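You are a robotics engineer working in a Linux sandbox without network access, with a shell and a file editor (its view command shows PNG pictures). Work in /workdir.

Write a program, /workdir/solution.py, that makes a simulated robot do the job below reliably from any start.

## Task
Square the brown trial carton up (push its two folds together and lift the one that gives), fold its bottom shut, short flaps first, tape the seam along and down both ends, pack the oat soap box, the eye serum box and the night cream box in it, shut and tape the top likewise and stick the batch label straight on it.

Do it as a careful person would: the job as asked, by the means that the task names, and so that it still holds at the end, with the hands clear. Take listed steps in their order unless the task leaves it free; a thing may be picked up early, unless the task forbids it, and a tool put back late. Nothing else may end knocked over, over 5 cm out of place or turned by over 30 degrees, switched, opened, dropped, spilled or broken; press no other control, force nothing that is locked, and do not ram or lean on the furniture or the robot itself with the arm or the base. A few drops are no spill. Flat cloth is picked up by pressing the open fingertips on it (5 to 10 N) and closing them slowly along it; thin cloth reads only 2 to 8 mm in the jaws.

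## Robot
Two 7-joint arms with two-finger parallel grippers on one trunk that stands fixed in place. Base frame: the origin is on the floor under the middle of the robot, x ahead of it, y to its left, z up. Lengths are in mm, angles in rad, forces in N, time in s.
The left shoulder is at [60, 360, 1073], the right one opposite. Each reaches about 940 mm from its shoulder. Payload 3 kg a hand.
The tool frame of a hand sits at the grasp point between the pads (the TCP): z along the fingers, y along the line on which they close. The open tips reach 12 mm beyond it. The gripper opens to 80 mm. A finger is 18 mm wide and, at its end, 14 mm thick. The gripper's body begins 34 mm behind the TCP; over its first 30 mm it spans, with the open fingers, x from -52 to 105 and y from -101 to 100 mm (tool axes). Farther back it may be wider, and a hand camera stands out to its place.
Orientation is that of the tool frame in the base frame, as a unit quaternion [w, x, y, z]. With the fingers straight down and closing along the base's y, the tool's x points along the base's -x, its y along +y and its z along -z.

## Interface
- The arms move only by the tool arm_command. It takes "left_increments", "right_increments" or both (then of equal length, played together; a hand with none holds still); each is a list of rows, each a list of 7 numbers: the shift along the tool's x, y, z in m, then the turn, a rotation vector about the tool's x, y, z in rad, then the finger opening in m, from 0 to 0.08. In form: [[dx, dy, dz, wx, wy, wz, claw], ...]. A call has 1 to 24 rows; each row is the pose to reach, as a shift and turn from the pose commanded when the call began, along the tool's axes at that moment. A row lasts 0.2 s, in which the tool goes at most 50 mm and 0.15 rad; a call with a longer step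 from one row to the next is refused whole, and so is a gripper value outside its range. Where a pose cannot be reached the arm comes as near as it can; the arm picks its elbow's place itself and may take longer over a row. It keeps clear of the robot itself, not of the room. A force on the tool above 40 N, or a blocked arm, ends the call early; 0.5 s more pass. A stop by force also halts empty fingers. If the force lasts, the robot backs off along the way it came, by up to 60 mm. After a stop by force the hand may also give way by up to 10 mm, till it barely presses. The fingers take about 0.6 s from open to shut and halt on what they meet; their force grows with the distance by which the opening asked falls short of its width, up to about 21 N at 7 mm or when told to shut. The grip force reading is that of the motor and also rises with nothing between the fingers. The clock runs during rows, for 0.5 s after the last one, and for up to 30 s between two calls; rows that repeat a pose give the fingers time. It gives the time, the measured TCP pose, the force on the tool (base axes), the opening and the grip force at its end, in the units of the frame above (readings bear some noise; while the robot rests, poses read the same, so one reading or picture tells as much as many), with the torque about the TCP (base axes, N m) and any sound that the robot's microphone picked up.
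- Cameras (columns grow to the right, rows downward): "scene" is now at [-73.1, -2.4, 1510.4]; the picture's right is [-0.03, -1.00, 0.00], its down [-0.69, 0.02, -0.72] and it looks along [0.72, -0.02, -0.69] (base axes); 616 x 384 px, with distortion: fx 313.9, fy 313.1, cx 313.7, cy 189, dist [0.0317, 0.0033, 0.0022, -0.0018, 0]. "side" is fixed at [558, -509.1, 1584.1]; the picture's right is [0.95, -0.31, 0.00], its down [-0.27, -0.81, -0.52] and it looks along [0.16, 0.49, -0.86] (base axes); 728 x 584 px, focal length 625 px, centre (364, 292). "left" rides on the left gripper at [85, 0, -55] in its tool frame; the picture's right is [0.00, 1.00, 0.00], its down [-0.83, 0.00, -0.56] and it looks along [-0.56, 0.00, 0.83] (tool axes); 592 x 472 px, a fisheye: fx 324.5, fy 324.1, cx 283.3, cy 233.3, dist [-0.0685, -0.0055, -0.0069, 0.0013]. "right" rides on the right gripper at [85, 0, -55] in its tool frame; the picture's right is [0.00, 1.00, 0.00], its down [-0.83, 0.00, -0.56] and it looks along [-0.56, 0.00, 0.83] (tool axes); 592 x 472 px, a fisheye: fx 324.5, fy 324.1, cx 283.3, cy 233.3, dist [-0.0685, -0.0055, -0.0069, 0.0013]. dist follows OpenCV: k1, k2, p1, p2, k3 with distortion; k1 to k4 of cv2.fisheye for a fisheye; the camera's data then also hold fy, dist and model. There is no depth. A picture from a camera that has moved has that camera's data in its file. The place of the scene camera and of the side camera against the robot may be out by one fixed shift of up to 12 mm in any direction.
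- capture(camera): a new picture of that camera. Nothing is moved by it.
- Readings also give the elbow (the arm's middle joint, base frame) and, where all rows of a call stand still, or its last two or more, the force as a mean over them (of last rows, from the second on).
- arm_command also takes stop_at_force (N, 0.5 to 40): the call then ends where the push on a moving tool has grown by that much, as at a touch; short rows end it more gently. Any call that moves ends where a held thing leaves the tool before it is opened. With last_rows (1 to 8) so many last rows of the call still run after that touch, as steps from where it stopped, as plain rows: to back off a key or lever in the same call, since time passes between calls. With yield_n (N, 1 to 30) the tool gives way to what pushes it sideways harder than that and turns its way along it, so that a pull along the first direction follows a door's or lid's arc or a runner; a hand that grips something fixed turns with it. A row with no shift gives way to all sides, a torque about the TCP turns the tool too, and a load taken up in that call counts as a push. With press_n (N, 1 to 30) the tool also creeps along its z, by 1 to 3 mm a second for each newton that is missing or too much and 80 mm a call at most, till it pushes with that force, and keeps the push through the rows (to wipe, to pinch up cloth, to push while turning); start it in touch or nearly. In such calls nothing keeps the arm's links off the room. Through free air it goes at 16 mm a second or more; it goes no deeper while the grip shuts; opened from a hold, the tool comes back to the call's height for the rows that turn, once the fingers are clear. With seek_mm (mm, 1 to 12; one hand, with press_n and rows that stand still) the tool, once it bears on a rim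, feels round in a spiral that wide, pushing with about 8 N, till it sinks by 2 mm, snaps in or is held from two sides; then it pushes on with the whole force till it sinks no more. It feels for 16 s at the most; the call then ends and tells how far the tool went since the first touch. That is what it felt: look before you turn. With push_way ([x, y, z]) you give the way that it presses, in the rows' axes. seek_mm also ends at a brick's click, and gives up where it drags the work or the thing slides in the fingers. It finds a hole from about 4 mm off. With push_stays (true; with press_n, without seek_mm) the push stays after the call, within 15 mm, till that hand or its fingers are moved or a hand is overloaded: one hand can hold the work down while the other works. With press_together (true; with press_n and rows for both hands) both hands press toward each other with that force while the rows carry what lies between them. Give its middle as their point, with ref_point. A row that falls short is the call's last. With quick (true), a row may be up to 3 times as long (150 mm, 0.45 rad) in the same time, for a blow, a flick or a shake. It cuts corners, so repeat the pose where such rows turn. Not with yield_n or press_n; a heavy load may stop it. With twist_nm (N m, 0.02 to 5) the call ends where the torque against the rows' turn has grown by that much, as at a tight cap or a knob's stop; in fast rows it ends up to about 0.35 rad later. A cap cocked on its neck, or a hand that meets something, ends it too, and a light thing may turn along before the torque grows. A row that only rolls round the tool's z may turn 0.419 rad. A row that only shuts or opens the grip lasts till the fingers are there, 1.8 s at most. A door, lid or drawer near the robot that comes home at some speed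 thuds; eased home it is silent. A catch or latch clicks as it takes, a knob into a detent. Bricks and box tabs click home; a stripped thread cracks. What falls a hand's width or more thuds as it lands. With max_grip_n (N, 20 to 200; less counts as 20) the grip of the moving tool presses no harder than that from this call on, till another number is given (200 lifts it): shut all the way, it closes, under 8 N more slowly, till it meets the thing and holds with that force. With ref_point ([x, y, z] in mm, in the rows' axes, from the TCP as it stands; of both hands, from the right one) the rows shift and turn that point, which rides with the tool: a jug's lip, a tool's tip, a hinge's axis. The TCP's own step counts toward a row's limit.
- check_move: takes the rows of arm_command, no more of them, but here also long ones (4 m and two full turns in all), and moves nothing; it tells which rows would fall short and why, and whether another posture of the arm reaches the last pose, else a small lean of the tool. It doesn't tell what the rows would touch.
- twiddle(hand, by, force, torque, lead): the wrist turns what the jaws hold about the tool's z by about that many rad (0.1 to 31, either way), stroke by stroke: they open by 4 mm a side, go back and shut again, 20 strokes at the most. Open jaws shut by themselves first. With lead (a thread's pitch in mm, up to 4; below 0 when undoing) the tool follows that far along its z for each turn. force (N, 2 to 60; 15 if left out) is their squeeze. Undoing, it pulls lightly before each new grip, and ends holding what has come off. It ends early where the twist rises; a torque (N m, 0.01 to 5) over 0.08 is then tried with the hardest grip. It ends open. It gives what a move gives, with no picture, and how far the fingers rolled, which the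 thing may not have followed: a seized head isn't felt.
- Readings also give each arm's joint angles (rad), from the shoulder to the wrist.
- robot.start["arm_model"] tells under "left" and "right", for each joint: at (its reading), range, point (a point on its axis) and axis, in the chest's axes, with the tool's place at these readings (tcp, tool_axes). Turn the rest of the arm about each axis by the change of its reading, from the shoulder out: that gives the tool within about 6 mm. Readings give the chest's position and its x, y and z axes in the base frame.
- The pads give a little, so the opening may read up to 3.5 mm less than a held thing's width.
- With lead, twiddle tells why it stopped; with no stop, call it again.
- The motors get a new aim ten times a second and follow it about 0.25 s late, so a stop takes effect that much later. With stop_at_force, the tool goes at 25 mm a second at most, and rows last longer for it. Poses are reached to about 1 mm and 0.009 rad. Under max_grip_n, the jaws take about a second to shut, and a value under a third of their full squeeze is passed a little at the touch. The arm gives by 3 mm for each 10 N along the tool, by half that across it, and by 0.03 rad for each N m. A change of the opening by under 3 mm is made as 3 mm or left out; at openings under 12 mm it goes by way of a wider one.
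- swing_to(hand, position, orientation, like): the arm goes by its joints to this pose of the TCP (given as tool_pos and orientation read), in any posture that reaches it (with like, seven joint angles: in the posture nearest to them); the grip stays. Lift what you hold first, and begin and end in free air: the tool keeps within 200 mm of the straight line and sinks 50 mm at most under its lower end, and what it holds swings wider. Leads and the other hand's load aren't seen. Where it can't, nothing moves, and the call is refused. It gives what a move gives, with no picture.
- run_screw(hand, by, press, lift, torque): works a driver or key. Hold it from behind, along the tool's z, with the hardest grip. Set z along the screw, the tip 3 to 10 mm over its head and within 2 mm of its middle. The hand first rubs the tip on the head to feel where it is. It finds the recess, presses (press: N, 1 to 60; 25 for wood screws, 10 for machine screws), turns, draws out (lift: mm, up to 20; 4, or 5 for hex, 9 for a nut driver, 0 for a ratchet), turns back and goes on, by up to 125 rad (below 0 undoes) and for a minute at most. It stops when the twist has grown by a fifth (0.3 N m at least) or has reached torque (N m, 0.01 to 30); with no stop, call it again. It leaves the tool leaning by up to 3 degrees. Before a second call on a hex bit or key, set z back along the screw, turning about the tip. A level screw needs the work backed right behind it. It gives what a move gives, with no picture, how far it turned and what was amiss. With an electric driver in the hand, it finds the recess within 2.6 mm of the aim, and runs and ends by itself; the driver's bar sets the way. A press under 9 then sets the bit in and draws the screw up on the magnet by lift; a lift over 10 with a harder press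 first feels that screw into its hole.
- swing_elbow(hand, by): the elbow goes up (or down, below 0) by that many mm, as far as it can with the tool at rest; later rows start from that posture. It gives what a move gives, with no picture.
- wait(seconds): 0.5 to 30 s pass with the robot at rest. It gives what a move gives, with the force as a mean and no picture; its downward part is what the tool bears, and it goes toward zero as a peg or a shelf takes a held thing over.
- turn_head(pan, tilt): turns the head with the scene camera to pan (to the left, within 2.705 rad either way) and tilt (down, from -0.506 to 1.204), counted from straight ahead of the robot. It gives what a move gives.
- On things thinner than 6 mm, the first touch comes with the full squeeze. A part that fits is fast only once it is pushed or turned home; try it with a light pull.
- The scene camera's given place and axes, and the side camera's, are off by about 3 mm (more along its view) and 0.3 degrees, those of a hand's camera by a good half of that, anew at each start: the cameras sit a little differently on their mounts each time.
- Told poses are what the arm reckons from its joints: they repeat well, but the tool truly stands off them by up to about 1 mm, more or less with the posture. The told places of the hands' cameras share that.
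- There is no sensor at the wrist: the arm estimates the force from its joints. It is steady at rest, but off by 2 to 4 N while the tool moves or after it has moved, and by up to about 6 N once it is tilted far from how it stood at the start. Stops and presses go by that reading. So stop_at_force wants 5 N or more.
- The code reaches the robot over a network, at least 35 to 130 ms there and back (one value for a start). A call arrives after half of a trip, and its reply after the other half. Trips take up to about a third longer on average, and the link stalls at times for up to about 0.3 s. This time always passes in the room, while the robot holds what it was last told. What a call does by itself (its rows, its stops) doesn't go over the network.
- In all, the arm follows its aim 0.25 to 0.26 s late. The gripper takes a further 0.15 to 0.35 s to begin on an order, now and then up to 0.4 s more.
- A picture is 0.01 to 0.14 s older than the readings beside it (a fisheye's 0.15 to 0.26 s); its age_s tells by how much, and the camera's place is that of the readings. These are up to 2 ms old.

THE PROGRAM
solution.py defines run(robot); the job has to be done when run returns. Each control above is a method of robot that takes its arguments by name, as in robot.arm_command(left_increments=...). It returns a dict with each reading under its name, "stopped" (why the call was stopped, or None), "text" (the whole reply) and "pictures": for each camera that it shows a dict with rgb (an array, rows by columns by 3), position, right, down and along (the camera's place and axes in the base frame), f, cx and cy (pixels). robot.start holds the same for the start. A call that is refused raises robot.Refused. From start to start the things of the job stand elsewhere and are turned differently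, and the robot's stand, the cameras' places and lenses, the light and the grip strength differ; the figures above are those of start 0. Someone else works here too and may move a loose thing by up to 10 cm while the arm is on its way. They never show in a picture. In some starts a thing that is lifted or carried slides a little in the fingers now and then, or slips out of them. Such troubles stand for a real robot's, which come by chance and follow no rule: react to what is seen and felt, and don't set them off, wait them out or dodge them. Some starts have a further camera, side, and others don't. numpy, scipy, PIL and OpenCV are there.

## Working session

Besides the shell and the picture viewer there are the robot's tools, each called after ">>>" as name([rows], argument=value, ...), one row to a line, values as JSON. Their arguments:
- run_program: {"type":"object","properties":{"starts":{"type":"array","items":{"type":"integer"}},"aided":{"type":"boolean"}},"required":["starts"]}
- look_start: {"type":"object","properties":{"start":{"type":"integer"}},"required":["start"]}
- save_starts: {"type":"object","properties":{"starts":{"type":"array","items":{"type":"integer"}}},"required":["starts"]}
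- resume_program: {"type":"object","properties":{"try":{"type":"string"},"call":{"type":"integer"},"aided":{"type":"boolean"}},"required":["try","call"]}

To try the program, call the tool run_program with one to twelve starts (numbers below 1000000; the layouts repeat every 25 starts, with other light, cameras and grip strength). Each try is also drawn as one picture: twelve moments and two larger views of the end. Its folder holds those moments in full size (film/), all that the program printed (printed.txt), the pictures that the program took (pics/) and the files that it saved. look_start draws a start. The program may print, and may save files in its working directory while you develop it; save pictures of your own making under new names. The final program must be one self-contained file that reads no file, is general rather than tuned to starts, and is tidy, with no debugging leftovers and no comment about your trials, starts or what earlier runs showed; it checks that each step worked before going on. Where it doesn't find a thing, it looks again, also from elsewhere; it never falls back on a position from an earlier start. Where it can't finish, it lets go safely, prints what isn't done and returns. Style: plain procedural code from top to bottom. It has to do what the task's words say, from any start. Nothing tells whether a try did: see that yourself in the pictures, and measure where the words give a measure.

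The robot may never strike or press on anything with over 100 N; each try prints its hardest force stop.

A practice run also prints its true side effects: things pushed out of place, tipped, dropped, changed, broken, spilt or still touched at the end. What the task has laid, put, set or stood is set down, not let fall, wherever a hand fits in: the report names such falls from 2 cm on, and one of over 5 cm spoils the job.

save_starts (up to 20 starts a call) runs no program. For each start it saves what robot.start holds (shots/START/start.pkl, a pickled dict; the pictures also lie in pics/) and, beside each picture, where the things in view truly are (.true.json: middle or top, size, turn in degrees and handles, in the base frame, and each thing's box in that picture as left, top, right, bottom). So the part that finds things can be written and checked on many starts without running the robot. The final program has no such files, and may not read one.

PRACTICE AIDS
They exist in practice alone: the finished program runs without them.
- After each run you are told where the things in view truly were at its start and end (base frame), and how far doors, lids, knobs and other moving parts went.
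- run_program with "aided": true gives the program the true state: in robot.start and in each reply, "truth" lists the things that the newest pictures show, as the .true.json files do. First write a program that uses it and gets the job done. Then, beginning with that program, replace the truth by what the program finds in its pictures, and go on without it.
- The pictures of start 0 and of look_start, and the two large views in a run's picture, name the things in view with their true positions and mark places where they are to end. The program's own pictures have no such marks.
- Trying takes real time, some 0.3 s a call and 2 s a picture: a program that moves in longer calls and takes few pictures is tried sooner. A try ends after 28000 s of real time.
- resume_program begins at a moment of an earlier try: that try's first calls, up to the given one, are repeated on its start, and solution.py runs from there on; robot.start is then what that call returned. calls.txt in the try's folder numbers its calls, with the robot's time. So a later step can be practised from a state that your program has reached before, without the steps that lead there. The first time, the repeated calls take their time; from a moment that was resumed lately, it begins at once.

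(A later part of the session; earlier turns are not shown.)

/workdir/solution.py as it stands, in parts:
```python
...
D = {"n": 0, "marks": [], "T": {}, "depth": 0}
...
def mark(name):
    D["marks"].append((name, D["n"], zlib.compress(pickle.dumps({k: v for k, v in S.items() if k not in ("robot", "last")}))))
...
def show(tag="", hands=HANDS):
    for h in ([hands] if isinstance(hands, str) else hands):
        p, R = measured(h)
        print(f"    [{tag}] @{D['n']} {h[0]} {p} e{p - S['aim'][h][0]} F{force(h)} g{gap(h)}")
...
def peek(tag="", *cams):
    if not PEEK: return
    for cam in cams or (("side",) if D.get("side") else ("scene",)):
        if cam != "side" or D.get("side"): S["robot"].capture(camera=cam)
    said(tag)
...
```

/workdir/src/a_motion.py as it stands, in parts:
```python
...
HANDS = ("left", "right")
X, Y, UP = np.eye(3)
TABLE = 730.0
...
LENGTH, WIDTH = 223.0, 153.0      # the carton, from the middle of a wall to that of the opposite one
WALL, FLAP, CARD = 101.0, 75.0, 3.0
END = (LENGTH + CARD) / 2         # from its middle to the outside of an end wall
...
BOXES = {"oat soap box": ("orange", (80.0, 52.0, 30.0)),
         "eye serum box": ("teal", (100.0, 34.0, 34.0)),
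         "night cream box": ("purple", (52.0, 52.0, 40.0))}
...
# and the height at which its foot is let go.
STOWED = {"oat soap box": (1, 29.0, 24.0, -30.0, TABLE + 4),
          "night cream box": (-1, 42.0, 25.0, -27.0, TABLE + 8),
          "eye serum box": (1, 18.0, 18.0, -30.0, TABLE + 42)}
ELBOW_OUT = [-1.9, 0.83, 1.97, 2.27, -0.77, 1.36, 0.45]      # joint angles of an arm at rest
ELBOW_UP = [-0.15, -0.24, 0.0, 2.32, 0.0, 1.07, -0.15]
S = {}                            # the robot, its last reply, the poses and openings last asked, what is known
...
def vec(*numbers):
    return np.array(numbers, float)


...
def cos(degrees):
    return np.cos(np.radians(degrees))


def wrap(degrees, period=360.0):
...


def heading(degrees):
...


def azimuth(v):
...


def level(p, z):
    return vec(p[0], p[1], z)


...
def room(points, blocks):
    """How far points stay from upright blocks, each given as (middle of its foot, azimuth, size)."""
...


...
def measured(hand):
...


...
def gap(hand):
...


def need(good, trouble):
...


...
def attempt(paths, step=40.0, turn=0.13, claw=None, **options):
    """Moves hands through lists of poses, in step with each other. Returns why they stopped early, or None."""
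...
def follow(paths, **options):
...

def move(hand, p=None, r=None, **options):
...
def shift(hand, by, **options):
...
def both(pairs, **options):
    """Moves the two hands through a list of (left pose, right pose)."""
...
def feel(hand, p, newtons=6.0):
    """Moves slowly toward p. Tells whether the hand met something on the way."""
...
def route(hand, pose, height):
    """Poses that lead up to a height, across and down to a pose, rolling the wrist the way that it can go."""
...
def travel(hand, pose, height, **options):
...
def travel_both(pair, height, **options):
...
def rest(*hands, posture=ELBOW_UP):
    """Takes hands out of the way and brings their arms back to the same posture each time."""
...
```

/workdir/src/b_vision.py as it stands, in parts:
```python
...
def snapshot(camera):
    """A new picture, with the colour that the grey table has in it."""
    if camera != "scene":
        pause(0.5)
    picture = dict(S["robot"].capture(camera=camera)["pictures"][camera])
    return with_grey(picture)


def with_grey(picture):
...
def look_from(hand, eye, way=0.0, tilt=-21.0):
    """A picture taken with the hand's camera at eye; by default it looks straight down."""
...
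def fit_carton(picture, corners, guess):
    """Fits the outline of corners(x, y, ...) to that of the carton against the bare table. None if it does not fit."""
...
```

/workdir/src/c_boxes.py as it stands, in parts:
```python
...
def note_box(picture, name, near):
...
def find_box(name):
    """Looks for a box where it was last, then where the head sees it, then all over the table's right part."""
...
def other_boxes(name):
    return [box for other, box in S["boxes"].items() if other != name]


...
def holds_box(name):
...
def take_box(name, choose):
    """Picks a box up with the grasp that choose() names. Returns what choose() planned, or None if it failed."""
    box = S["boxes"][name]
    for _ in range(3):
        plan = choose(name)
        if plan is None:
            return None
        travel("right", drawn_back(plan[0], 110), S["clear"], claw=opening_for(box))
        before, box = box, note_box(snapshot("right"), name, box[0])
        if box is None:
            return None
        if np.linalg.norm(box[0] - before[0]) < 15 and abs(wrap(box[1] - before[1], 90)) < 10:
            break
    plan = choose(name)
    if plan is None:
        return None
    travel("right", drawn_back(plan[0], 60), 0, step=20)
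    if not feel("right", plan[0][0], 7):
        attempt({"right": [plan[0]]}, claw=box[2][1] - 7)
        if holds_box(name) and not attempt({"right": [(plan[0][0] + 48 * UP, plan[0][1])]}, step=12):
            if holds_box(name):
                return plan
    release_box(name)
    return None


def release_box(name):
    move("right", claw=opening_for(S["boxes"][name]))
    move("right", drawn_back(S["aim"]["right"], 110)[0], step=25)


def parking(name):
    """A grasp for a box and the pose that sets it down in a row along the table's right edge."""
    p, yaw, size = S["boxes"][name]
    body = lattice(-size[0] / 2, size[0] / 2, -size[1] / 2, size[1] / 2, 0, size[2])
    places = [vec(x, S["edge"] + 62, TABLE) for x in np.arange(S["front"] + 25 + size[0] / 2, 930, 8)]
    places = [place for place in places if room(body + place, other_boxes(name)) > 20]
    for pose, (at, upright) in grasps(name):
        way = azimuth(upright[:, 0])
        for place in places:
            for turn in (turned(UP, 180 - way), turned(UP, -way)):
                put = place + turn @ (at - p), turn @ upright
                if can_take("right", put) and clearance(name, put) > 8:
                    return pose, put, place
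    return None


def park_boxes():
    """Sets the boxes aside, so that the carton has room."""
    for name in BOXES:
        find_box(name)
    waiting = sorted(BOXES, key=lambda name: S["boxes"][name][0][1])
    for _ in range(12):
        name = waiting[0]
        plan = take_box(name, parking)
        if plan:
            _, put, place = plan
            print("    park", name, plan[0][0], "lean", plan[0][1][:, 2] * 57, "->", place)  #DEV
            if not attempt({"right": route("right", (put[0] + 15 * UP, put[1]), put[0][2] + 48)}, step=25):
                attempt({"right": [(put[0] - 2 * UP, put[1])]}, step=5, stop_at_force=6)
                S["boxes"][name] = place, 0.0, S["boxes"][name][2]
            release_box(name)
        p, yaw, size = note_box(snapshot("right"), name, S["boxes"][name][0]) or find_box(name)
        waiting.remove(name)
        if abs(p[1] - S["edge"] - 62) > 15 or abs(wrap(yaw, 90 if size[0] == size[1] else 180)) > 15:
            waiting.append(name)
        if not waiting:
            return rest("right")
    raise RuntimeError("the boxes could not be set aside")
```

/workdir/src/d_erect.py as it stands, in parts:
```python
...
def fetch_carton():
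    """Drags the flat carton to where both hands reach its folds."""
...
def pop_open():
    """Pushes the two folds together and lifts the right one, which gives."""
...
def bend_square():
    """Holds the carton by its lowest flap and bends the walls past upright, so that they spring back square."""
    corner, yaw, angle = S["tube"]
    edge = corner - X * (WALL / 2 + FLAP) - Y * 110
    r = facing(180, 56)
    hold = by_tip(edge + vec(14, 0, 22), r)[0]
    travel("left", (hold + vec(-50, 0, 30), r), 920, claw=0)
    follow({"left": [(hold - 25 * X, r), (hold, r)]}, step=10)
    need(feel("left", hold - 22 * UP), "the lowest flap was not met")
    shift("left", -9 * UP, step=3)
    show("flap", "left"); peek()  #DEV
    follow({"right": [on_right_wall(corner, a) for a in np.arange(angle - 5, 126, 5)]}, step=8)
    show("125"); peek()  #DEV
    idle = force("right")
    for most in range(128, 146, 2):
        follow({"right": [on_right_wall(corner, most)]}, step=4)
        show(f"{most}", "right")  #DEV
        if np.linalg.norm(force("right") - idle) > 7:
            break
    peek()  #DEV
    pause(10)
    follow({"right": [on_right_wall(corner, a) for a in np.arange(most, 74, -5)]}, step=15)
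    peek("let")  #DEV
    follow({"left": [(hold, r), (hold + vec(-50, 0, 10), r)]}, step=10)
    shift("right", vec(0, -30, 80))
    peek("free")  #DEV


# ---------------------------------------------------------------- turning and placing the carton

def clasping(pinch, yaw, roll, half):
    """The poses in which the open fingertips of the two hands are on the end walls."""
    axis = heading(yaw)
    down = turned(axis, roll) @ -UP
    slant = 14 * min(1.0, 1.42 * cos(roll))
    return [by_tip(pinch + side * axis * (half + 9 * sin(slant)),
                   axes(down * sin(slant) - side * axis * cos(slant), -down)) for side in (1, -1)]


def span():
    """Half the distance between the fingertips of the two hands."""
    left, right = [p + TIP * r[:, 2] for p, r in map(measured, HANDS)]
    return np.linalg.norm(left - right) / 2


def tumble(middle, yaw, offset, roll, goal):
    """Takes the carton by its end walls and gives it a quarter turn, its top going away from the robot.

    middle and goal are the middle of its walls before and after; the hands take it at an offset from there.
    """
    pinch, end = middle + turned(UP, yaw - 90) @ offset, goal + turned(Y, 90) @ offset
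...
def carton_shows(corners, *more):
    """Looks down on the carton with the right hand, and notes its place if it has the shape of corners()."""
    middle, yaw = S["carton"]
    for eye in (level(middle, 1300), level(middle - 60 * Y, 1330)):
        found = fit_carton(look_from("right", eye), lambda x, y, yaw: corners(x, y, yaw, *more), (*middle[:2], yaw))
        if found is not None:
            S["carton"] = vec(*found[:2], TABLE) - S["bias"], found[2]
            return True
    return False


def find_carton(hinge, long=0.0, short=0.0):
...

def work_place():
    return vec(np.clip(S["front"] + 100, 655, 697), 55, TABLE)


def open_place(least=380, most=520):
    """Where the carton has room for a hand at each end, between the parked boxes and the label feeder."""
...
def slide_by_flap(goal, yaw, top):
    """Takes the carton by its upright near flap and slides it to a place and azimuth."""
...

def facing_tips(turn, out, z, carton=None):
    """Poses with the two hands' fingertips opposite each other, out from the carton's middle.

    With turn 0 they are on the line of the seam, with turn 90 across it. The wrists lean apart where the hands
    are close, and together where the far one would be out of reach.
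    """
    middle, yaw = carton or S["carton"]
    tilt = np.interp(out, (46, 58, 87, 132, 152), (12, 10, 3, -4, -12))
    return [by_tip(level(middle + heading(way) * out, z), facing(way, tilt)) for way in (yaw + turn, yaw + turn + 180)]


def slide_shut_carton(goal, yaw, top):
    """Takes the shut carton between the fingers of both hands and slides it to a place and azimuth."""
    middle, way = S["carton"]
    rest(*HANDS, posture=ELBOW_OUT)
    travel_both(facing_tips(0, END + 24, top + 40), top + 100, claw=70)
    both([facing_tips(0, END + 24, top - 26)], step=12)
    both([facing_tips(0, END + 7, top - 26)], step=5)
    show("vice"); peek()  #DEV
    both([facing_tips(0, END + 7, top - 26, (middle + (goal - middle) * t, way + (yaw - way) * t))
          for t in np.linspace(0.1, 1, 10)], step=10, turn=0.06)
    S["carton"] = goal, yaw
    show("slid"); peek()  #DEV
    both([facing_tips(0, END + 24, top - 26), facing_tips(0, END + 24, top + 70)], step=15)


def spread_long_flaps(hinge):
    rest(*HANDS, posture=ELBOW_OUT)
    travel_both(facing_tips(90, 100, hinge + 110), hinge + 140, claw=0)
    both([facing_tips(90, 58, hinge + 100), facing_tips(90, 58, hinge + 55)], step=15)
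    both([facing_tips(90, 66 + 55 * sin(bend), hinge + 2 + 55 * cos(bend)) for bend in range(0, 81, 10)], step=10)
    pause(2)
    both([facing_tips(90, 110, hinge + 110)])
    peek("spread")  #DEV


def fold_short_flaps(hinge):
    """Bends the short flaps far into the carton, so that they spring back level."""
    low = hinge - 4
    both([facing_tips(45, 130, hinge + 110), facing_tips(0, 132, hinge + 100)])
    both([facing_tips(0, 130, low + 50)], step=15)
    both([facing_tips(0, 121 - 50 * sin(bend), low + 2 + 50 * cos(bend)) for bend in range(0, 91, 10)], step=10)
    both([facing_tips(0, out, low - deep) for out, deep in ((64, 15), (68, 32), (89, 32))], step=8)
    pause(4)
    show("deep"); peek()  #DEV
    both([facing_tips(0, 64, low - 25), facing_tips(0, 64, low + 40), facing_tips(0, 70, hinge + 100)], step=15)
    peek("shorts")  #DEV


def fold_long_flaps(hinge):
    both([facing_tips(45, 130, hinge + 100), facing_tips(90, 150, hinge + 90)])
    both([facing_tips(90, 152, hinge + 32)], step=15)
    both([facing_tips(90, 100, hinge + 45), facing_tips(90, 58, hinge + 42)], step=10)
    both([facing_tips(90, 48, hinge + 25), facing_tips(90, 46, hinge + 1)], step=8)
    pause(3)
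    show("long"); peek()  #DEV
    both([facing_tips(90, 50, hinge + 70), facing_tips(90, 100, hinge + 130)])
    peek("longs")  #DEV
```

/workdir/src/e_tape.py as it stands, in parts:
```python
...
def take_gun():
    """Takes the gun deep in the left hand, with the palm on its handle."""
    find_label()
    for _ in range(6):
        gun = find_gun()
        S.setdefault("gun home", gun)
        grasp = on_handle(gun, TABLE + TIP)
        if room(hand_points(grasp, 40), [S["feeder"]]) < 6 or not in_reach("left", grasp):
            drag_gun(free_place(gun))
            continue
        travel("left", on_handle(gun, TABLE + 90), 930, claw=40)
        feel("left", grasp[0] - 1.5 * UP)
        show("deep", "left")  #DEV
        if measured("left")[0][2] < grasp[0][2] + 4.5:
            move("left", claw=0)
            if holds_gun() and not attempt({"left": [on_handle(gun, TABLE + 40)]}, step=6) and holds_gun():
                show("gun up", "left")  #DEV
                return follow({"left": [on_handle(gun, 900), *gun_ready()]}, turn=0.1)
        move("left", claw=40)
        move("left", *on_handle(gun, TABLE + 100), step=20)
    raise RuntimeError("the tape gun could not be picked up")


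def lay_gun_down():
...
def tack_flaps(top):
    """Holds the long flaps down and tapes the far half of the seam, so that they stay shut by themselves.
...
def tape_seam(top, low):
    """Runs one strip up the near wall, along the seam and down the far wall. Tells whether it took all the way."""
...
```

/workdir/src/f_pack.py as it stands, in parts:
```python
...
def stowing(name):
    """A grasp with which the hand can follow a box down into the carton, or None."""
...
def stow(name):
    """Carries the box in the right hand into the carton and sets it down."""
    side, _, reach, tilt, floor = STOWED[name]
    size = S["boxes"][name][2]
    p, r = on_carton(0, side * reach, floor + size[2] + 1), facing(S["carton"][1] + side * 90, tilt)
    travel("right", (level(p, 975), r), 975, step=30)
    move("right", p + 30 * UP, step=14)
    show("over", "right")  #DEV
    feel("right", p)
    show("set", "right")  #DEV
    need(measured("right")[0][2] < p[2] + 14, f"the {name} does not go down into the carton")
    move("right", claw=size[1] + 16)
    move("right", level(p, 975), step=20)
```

View /tmp/s.png

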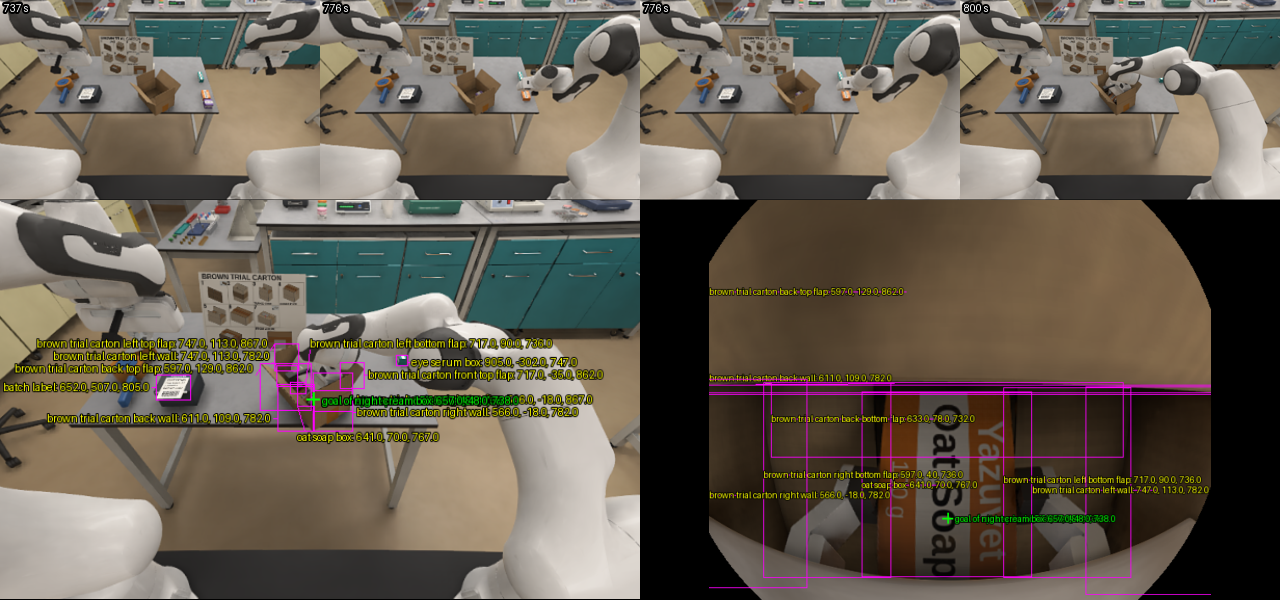

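```bash
cd /workdir/src; python - <<'E'
s=open('a_motion.py').read()
a=s.index('STOWED = '); b=s.index('ELBOW_OUT = ')
s=s[:a]+'''STOWED = {"oat soap box": (1, 32.0, 24.0, -30.0, TABLE + 4),
          "night cream box": (-1, 45.0, 28.0, -27.0, TABLE + 9),
          "eye serum box": (1, 20.0, 20.0, -30.0, TABLE + 43)}
PARKED = {"oat soap box": 65.0, "night cream box": 155.0, "eye serum box": 255.0}      # from the table's front edge
BOTTOM_UP, UPRIGHT = 907.5, 834.0      # the height of the long flaps' hinges as the carton stands
SPREAD, FOLDED = -41.0, 44.0           # the angles to which the long flaps spring back
'''+s[b:]
open('a_motion.py','w').write(s)

s=open('b_vision.py').read()
s=s.replace('''["pictures"][camera])
    return with_grey(picture)''','''["pictures"][camera])
    if camera == "right":
        picture["position"] = picture["position"] - S["aim"]["right"][1] @ S["camera error"]
    return with_grey(picture)''')
open('b_vision.py','w').write(s)

s=open('c_boxes.py').read()
s=s.replace('''    return [box for other, box in S["boxes"].items() if other != name]''','''    carton = [(*S["carton"], (LENGTH, WIDTH + 100, 178))] if "carton" in S else []
    return [box for other, box in S["boxes"].items() if other != name] + carton''')
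s=s.replace('''    places = [place for place in places if room(body + place, other_boxes(name)) > 20]
''','''    places = sorted((place for place in places if room(body + place, other_boxes(name)) > 18),
                    key=lambda place: abs(place[0] - S["front"] - PARKED[name]))
''').replace('np.arange(S["front"] + 25 + size[0] / 2, 930, 8)','np.arange(S["front"] + 65, 930, 10)')
s=s.replace('''            if holds_box(name):
                return plan
''','''            if holds_box(name):
                S["held"]["right"] = name, plan[0]
                return plan
''').replace('''def release_box(name):
''','''def release_box(name):
    S["held"]["right"] = None
''')
a=s.index('def park_boxes(')
s=s[:a]+'''def park_box(name):
    """Moves a box to the row along the table's right edge. Tells whether it lies there."""
    plan = take_box(name, parking)
    if plan:
        _, put, place = plan
        print("    park", name, plan[0][0], "lean", plan[0][1][:, 2] * 57, "->", place)  #DEV
        if not attempt({"right": route("right", (put[0] + 15 * UP, put[1]), put[0][2] + 48)}, step=25):
            attempt({"right": [(put[0] - 2 * UP, put[1])]}, step=5, stop_at_force=6)
            S["boxes"][name] = place, 0.0, S["boxes"][name][2]
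        release_box(name)
    p, yaw, size = note_box(snapshot("right"), name, S["boxes"][name][0]) or find_box(name)
    return abs(p[1] - S["edge"] - 62) < 15 and abs(wrap(yaw, 90 if size[0] == size[1] else 180)) < 15


def park_boxes():
    """Sets the boxes aside, so that the carton has room."""
    for name in BOXES:
        find_box(name)
    waiting = sorted(BOXES, key=lambda name: S["boxes"][name][0][1])
    for _ in range(12):
        name = waiting.pop(0)
        if not park_box(name):
            waiting.append(name)
        if not waiting:
            return rest("right")
    raise RuntimeError("the boxes could not be set aside")
'''
open('c_boxes.py','w').write(s)

s=open('d_erect.py').read()
s=s.replace('S["carton"] = vec(*found[:2], TABLE) - S["bias"], found[2]','S["carton"] = vec(*found[:2], TABLE), found[2]')
s=s.replace('''    peek("free")  #DEV
''','''    peek("free")  #DEV


def tube_shows():
    """Looks into the opened carton from in front, and notes its place and the angle of its end walls."""
    corner, yaw, angle = S["tube"]
    middle = corner - (LENGTH + WIDTH * cos(angle)) / 2 * heading(yaw)
    rest("left")
    for eye in (level(middle - 330 * X, 1050), level(middle - 340 * X, 1120)):
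        found = fit_carton(look_from("right", eye, 180, 22), lying_tube, (*middle[:2], yaw, angle))
        if found is not None:
            middle, yaw, angle = vec(*found[:2], TABLE), *found[2:]
            S["tube"] = middle + (LENGTH + WIDTH * cos(angle) + 2) / 2 * heading(yaw), yaw, angle
            S["carton"] = middle, yaw
            return True
    return False


def square_carton():
    if not ("tube" in S and tube_shows() and S["tube"][2] > 15):
        fetch_carton()
        pop_open()
    bend_square()
    need(tube_shows() and abs(S["tube"][2] - 90) < 6, "the carton does not stay square")
''').replace('''    peek("let")  #DEV
    follow({"left": [(hold, r), ''','''    S["tube"] = corner, yaw, 90.0
    peek("let")  #DEV
    follow({"left": [(hold, r), ''')
s=s.replace('''def work_place():''','''def quarter_turn(before, after, height, offset, roll, goal):
    """Turns the carton from the shape before to the shape after.

    The hands set it down more exactly than the camera sees it, so the difference corrects later pictures.
    """
    for _ in range(3):
        try:
            tumble(level(S["carton"][0], height), S["carton"][1], offset, roll, goal)
            S["carton"] = level(goal, TABLE), 90.0
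        except RuntimeError:
            stand_back()
        rest("left")
        if carton_shows(*after):
            error = S["carton"][0] - level(goal, TABLE)
            if np.linalg.norm(error) < 7:
                S["camera error"] = S["camera error"] + error / 2 @ S["aim"]["right"][1]
                S["carton"] = S["carton"][0] - error / 2, S["carton"][1]
            return
        need(carton_shows(*before), "the carton has fallen out of the hands")
    raise RuntimeError("the carton could not be turned")


def turn_bottom_up():
    goal = vec(705, S["carton"][0][1], BOTTOM_UP - 52)
    quarter_turn((lying_tube, 90), (standing_carton, BOTTOM_UP), TABLE + 78.5, vec(-20, 0, 40), -35, goal)


def turn_upright():
    place = open_place(360, 360)
    quarter_turn((standing_carton, BOTTOM_UP, 90, 90), (lying_carton,), BOTTOM_UP - 51.5, vec(-40, 0, 10), -35,
                 level(place, TABLE + 78.5))
    quarter_turn((lying_carton,), (standing_carton, UPRIGHT), TABLE + 78.5, vec(-25, 0, 40), -65,
                 level(place, UPRIGHT - 51.5))


def work_place():''')
s=s.replace('''def facing_tips(''','''def bring_to_work(hinge):
    """Slides the open carton to where both hands reach all its flaps, with the seam slantwise."""
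    for _ in range(4):
        find_carton(hinge)
        middle, yaw = S["carton"]
        if np.linalg.norm(middle - work_place()) < 9 and abs(yaw - 36) < 3:
            return
        slide_by_flap(work_place(), 36.0, hinge + FLAP)
    raise RuntimeError("the carton could not be slid into place")


def facing_tips(''')
s=s.replace('''def slide_shut_carton(goal, yaw, top):
    """Takes the shut carton between the fingers of both hands and slides it to a place and azimuth."""
    middle, way = S["carton"]
''','''def slide_shut_carton(hinge):
    """Takes the shut carton between the fingers of both hands and slides it to the open, with the seam along y."""
    find_carton(hinge, 90, 90)
    (middle, way), goal, yaw, top = S["carton"], open_place(), 90.0, hinge + 1
''').replace('''    both([facing_tips(0, END + 24, top - 26), facing_tips(0, END + 24, top + 70)], step=15)
''','''    both([facing_tips(0, END + 24, top - 26), facing_tips(0, END + 24, top + 70)], step=15)
    rest(*HANDS)
    find_carton(hinge, 90, 90)
    need(np.linalg.norm(S["carton"][0] - goal) < 20 and abs(S["carton"][1] - yaw) < 5, "the carton did not slide along")
''')
s=s.replace('''    peek("spread")  #DEV
''','''    peek("spread")  #DEV
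    rest(*HANDS)
    find_carton(hinge, SPREAD)
''').replace('''    both([facing_tips(45, 130, hinge + 110), facing_tips(0, 132, hinge + 100)])
    both([facing_tips(0, 130, low + 50)], step=15)''','''    rest(*HANDS, posture=ELBOW_OUT)
    travel_both(facing_tips(0, 132, hinge + 100), hinge + 140, claw=0)
    both([facing_tips(0, 130, low + 50)], step=15)''').replace('''    peek("longs")  #DEV
''','''    peek("longs")  #DEV
    rest(*HANDS)
''')
open('d_erect.py','w').write(s)

s=open('e_tape.py').read()
s=s.replace('''                show("gun up", "left")  #DEV
''','''                show("gun up", "left")  #DEV
                S["held"]["left"] = "gun"
''').replace('''    move("left", claw=40)
    shift("left", 90 * UP, step=20)

''','''    move("left", claw=40)
    S["held"]["left"] = None
    shift("left", 90 * UP, step=20)

''')
s+='''

def tape_shut(hinge):
    top = hinge + 1.5
    take_gun()
    find_carton(hinge, FOLDED, 90)
    low = tack_flaps(top)
    need(tape_seam(top, low) or tape_seam(top, low), "the tape does not take all the way")
    lay_gun_down()
    rest(*HANDS)
'''
open('e_tape.py','w').write(s)

s=open('f_pack.py').read()
s=s.replace('''    move("right", claw=size[1] + 16)
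''','''    move("right", claw=size[1] + 16)
    S["held"]["right"] = None
    del S["boxes"][name]
''')
s+='''

def pack(name):
    for _ in range(4):
        find_carton(UPRIGHT, SPREAD)
        if take_box(name, stowing):
            return stow(name)
        find_box(name)
        if stowing(name) is None:
            park_box(name)
    raise RuntimeError(f"the {name} could not be picked up")
'''
open('f_pack.py','w').write(s)
E
cat > z_run.py <<'E'


# ---------------------------------------------------------------- the job

def begin(robot):
    S.update(robot=robot, last=robot.start, chest=vec(*robot.start["chest position"]), sounds=[], boxes={}, clear=940.0)
    S.update({"camera error": np.zeros(3), "held": dict.fromkeys(HANDS)})
    S["aim"] = {hand: measured(hand) for hand in HANDS}
    S["claw"] = {hand: gap(hand) for hand in HANDS}


def stand_back():
    """Lets go of the carton, puts back what the hands carry and takes them out of the way."""
    for hand in HANDS:
        p, r = S["aim"][hand]
        if not S["held"][hand]:
            attempt({hand: [(p, r)]}, claw=max(S["claw"][hand], 16))
        p = p - 25 * r[:, 2] * (r[2, 2] > -0.5 and not S["held"][hand])
        attempt({hand: [(p, r), (level(p, max(p[2] + 70, 1010)), r)]}, step=15)
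    if S["held"]["left"] == "gun":
        lay_gun_down()
    if S["held"]["right"]:
        name, (p, r) = S["held"]["right"]
        travel("right", (p + 40 * UP, r), 975, step=25)
        feel("right", p)
        release_box(name)
    rest(*HANDS)


def persist(step, *values):
    """Does a step; where it fails, the hands stand back and it is begun again, three times in all."""
    for tries_left in (2, 1, 0):
        try:
            return step(*values)
        except (RuntimeError, S["robot"].Refused) as trouble:
            print("    TROUBLE", step.__name__, trouble)  #DEV
            if not tries_left or STRICT:
                raise
            stand_back()


def steps():
    def flaps(end, hinge):
        return [(f"fold the {end}'s short flaps", fold_short_flaps, hinge),
                (f"fold the {end}'s long flaps", fold_long_flaps, hinge),
                (f"tape the {end}", tape_shut, hinge),
                ("slide the carton clear", slide_shut_carton, hinge)]

    def opened(hinge):
        return [("bring the carton within reach", bring_to_work, hinge), ("spread its long flaps", spread_long_flaps, hinge)]
    return [("find the table", survey), ("set the boxes aside", park_boxes), ("square the carton", square_carton),
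            ("turn it bottom up", turn_bottom_up), *opened(BOTTOM_UP), *flaps("bottom", BOTTOM_UP),
            ("turn it upright", turn_upright), *opened(UPRIGHT), *[(f"pack the {name}", pack, name) for name in STOWED],
            *flaps("top", UPRIGHT), ("take the label", take_label), ("stick the label on", stick_label, UPRIGHT + 1.5),
            ("put the tape gun back", return_gun), ("take the hands clear", rest, *HANDS)]


def run(robot):
    begin(robot)
    S["left to do"] = steps()
    go_on()


def go_on():
    while S["left to do"]:
        mark("step"); print(f"STEP {len(steps()) - len(S['left to do'])} {S['left to do'][0][0]} @{D['n']} t={S['last']['time_s']:.0f}")  #DEV
        persist(*S["left to do"][0][1:])
        S["left to do"].pop(0)
STRICT = True  #DEV
E
python - <<'E'
s=open('/workdir/src/z_run.py').read()
s=s.replace('''    S["left to do"] = steps()
    go_on()


def go_on():
    while S["left to do"]:
        mark("step"); print(f"STEP {len(steps()) - len(S['left to do'])} {S['left to do'][0][0]} @{D['n']} t={S['last']['time_s']:.0f}")  #DEV
        persist(*S["left to do"][0][1:])
        S["left to do"].pop(0)
''','''    go_on(0)


def go_on(first, last=99):
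    for k, (what, step, *values) in list(enumerate(steps()))[first:last]:
        mark(f"s{k}"); print(f"STEP {k} {what} @{D['n']} t={S['last']['time_s']:.0f}")  #DEV
        persist(step, *values)
''')
open('/workdir/src/z_run.py','w').write(s)
E
echo "fetch_carton pop_open bend_square tumble slide_by_flap take_gun tack_flaps tape_seam lay_gun_down take_box stow" > trace.txt
./mk.py dev ""; grep -n "def run" ../solution.py
```

```text
1438:def run(robot):
1518:def run(robot):
```

>>> run_program(starts=[0,7], aided=true)

```text
start 0: the program ran to its end; ended at 209 s after 170 calls; force stops 0; side effects: none; picture: runs/057_start0/film.png
truly, at the start (base frame, mm): brown trial carton middle [735.0, 105.0, 732.0], turned -90.0 degrees; oat soap box middle [609.0, -346.0, 745.0], turned 164.0 degrees; brown trial carton inside top [690.0, 105.0, 808.0], turned -90.0 degrees; eye serum box middle [826.0, -206.0, 747.0], turned -142.0 degrees; night cream box middle [751.0, -374.0, 750.0], turned -60.0 degrees; batch label middle [675.0, 315.0, 805.0], turned -90.0 degrees; label feeder middle [701.0, 315.0, 767.0], turned -90.0 degrees; brown trial carton left bottom flap middle [650.0, 140.0, 738.0], turned to 0.0 degrees (shut 90.0, open 0.0); brown trial carton left wall middle [735.0, 140.0, 738.0], turned to 2.0 degrees (shut 90.0, open 0.0); brown trial carton front bottom flap middle [646.0, 105.0, 732.0], turned to 0.0 degrees (shut 90.0, open 0.0); blue tape gun middle [764.0, 469.0, 759.0], turned 10.0 degrees; brown trial carton left top flap middle [820.0, 140.0, 738.0], turned to 0.0 degrees (shut 90.0, open 0.0); brown trial carton right bottom flap middle [650.0, -80.0, 734.0], turned to -0.0 degrees (shut 90.0, open 0.0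); brown trial carton back bottom flap middle [646.0, -45.0, 741.0], turned to 0.0 degrees (shut 90.0, open 0.0); brown trial carton front top flap middle [824.0, 105.0, 732.0], turned to 0.0 degrees (shut 90.0, open 0.0); brown trial carton right wall middle [735.0, -80.0, 734.0], turned to 2.0 degrees (shut 90.0, open 0.0)
truly, at the end (base frame, mm): brown trial carton middle [735.0, 105.0, 732.0], turned -90.0 degrees; oat soap box middle [609.0, -346.0, 745.0], turned 164.0 degrees; brown trial carton inside top [690.0, 105.0, 808.0], turned -90.0 degrees; eye serum box middle [918.0, -514.0, 747.0], turned -180.0 degrees; night cream box middle [714.0, -514.0, 750.0], turned -90.0 degrees; batch label middle [675.0, 315.0, 805.0], turned -90.0 degrees; brown trial carton right bottom flap middle [650.0, -80.0, 734.0], turned to -0.0 degrees (shut 90.0, open 0.0); brown trial carton right wall middle [735.0, -80.0, 734.0], turned to 2.0 degrees (shut 90.0, open 0.0); brown trial carton back bottom flap middle [646.0, -45.0, 741.0], turned to 0.0 degrees (shut 90.0, open 0.0); label feeder middle [701.0, 315.0, 767.0], turned -90.0 degrees; brown trial carton back wall middle [735.0, -45.0, 741.0], turned to 178.0 degrees (shut 90.0, open 0.0); brown trial carton right top flap middle [820.0, -80.0, 734.0], turned to -0.0 degrees (shut 90.0, open 0.0); blue tape gun middle [764.0, 469.0, 759.0], turned 10.0 degrees; brown trial carton back top flap middle [824.0, -45.0, 741.0], turned to 0.0 degrees (shut 90.0, open 0.0)
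truly, parts that move: brown trial carton left bottom flap turns from 90 (shut) to 0 (open) degrees: 0 at the start, 0 to 0 on the way, 0 at the end; brown trial carton left wall turns from 90 (shut) to 0 (open) degrees: 2 at the start, 2 to 2 on the way, 2 at the end; brown trial carton front bottom flap turns from 90 (shut) to 0 (open) degrees: 0 at the start, 0 to 0 on the way, 0 at the end; brown trial carton left top flap turns from 90 (shut) to 0 (open) degrees: 0 at the start, 0 to 0 on the way, 0 at the end; brown trial carton right bottom flap turns from 90 (shut) to 0 (open) degrees: -0 at the start, -0 to -0 on the way, -0 at the end; brown trial carton back bottom flap turns from 90 (shut) to 0 (open) degrees: 0 at the start, 0 to 0 on the way, 0 at the end; brown trial carton front top flap turns from 90 (shut) to 0 (open) degrees: 0 at the start, 0 to 0 on the way, 0 at the end; brown trial carton right wall turns from 90 (shut) to 0 (open) degrees: 2 at the start, 2 to 2 on the way, 2 at the end

END @170 t=208.8 real=245

start 7: the program ran to its end; ended at 234 s after 146 calls; force stops 0; side effects: none; picture: runs/057_start7/film.png
truly, at the start (base frame, mm): brown trial carton middle [714.0, 208.0, 732.0], turned -89.0 degrees; oat soap box middle [626.0, -235.0, 745.0], turned -31.0 degrees; brown trial carton inside top [669.0, 207.0, 808.0], turned -89.0 degrees; eye serum box middle [840.0, -171.0, 747.0], turned -99.0 degrees; night cream box middle [629.0, -118.0, 750.0], turned -146.0 degrees; batch label middle [713.0, 453.0, 805.0], turned -94.0 degrees; brown trial carton left bottom flap middle [628.0, 241.0, 738.0], turned to 0.0 degrees (shut 90.0, open 0.0); brown trial carton front bottom flap middle [625.0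, 206.0, 732.0], turned to 0.0 degrees (shut 90.0, open 0.0); brown trial carton left wall middle [713.0, 243.0, 738.0], turned to 2.0 degrees (shut 90.0, open 0.0); label feeder middle [739.0, 451.0, 767.0], turned -94.0 degrees; brown trial carton back bottom flap middle [628.0, 56.0, 741.0], turned to 0.0 degrees (shut 90.0, open 0.0); brown trial carton left top flap middle [798.0, 245.0, 738.0], turned to 0.0 degrees (shut 90.0, open 0.0); brown trial carton front top flap middle [803.0, 210.0, 732.0], turned to 0.0 degrees (shut 90.0, open 0.0); brown trial carton back wall middle [717.0, 59.0, 741.0], turned to 178.0 degrees (shut 90.0, open 0.0)
truly, at the end (base frame, mm): brown trial carton middle [697.0, -10.0, 732.0], turned -86.0 degrees; oat soap box middle [607.0, -360.0, 745.0], turned 0.0 degrees; brown trial carton inside top [653.0, -13.0, 808.0], turned -86.0 degrees; eye serum box middle [793.0, -360.0, 747.0], turned 180.0 degrees; night cream box middle [695.0, -360.0, 750.0], turned -180.0 degrees; batch label middle [713.0, 453.0, 805.0], turned -94.0 degrees; brown trial carton left wall middle [695.0, 25.0, 738.0], turned to 2.0 degrees (shut 90.0, open 0.0); brown trial carton left bottom flap middle [610.0, 19.0, 738.0], turned to 0.0 degrees (shut 90.0, open 0.0); brown trial carton front bottom flap middle [609.0, -16.0, 732.0], turned to 0.0 degrees (shut 90.0, open 0.0); brown trial carton left top flap middle [780.0, 31.0, 738.0], turned to 0.0 degrees (shut 90.0, open 0.0); brown trial carton back wall middle [708.0, -160.0, 741.0], turned to 178.0 degrees (shut 90.0, open 0.0); brown trial carton back bottom flap middle [619.0, -166.0, 741.0], turned to 0.0 degrees (shut 90.0, open 0.0); brown trial carton front top flap middle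 [786.0, -4.0, 732.0], turned to 0.0 degrees (shut 90.0, open 0.0); brown trial carton back top flap middle [796.0, -154.0, 741.0], turned to 0.0 degrees (shut 90.0, open 0.0)
truly, parts that move: brown trial carton left bottom flap turns from 90 (shut) to 0 (open) degrees: 0 at the start, 0 to 0 on the way, 0 at the end; brown trial carton front bottom flap turns from 90 (shut) to 0 (open) degrees: 0 at the start, 0 to 0 on the way, 0 at the end; brown trial carton left wall turns from 90 (shut) to 0 (open) degrees: 2 at the start, 2 to 2 on the way, 2 at the end; brown trial carton back bottom flap turns from 90 (shut) to 0 (open) degrees: 0 at the start, 0 to 0 on the way, 0 at the end; brown trial carton left top flap turns from 90 (shut) to 0 (open) degrees: 0 at the start, 0 to 0 on the way, 0 at the end; brown trial carton front top flap turns from 90 (shut) to 0 (open) degrees: 0 at the start, 0 to 0 on the way, 0 at the end; brown trial carton back wall turns from 90 (shut) to 0 (open) degrees: 178 at the start, 178 to 178 on the way, 178 at the end; brown trial carton back top flap turns from 90 (shut) to 0 (open) degrees: 0 at the start, 0 to 0 on the way, 0 at the end

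END @146 t=233.4 real=269
```

```bash
cd /workdir; ls -d runs/[0-9]* | tail -2
```

```text
runs/057_start0
runs/057_start7
```

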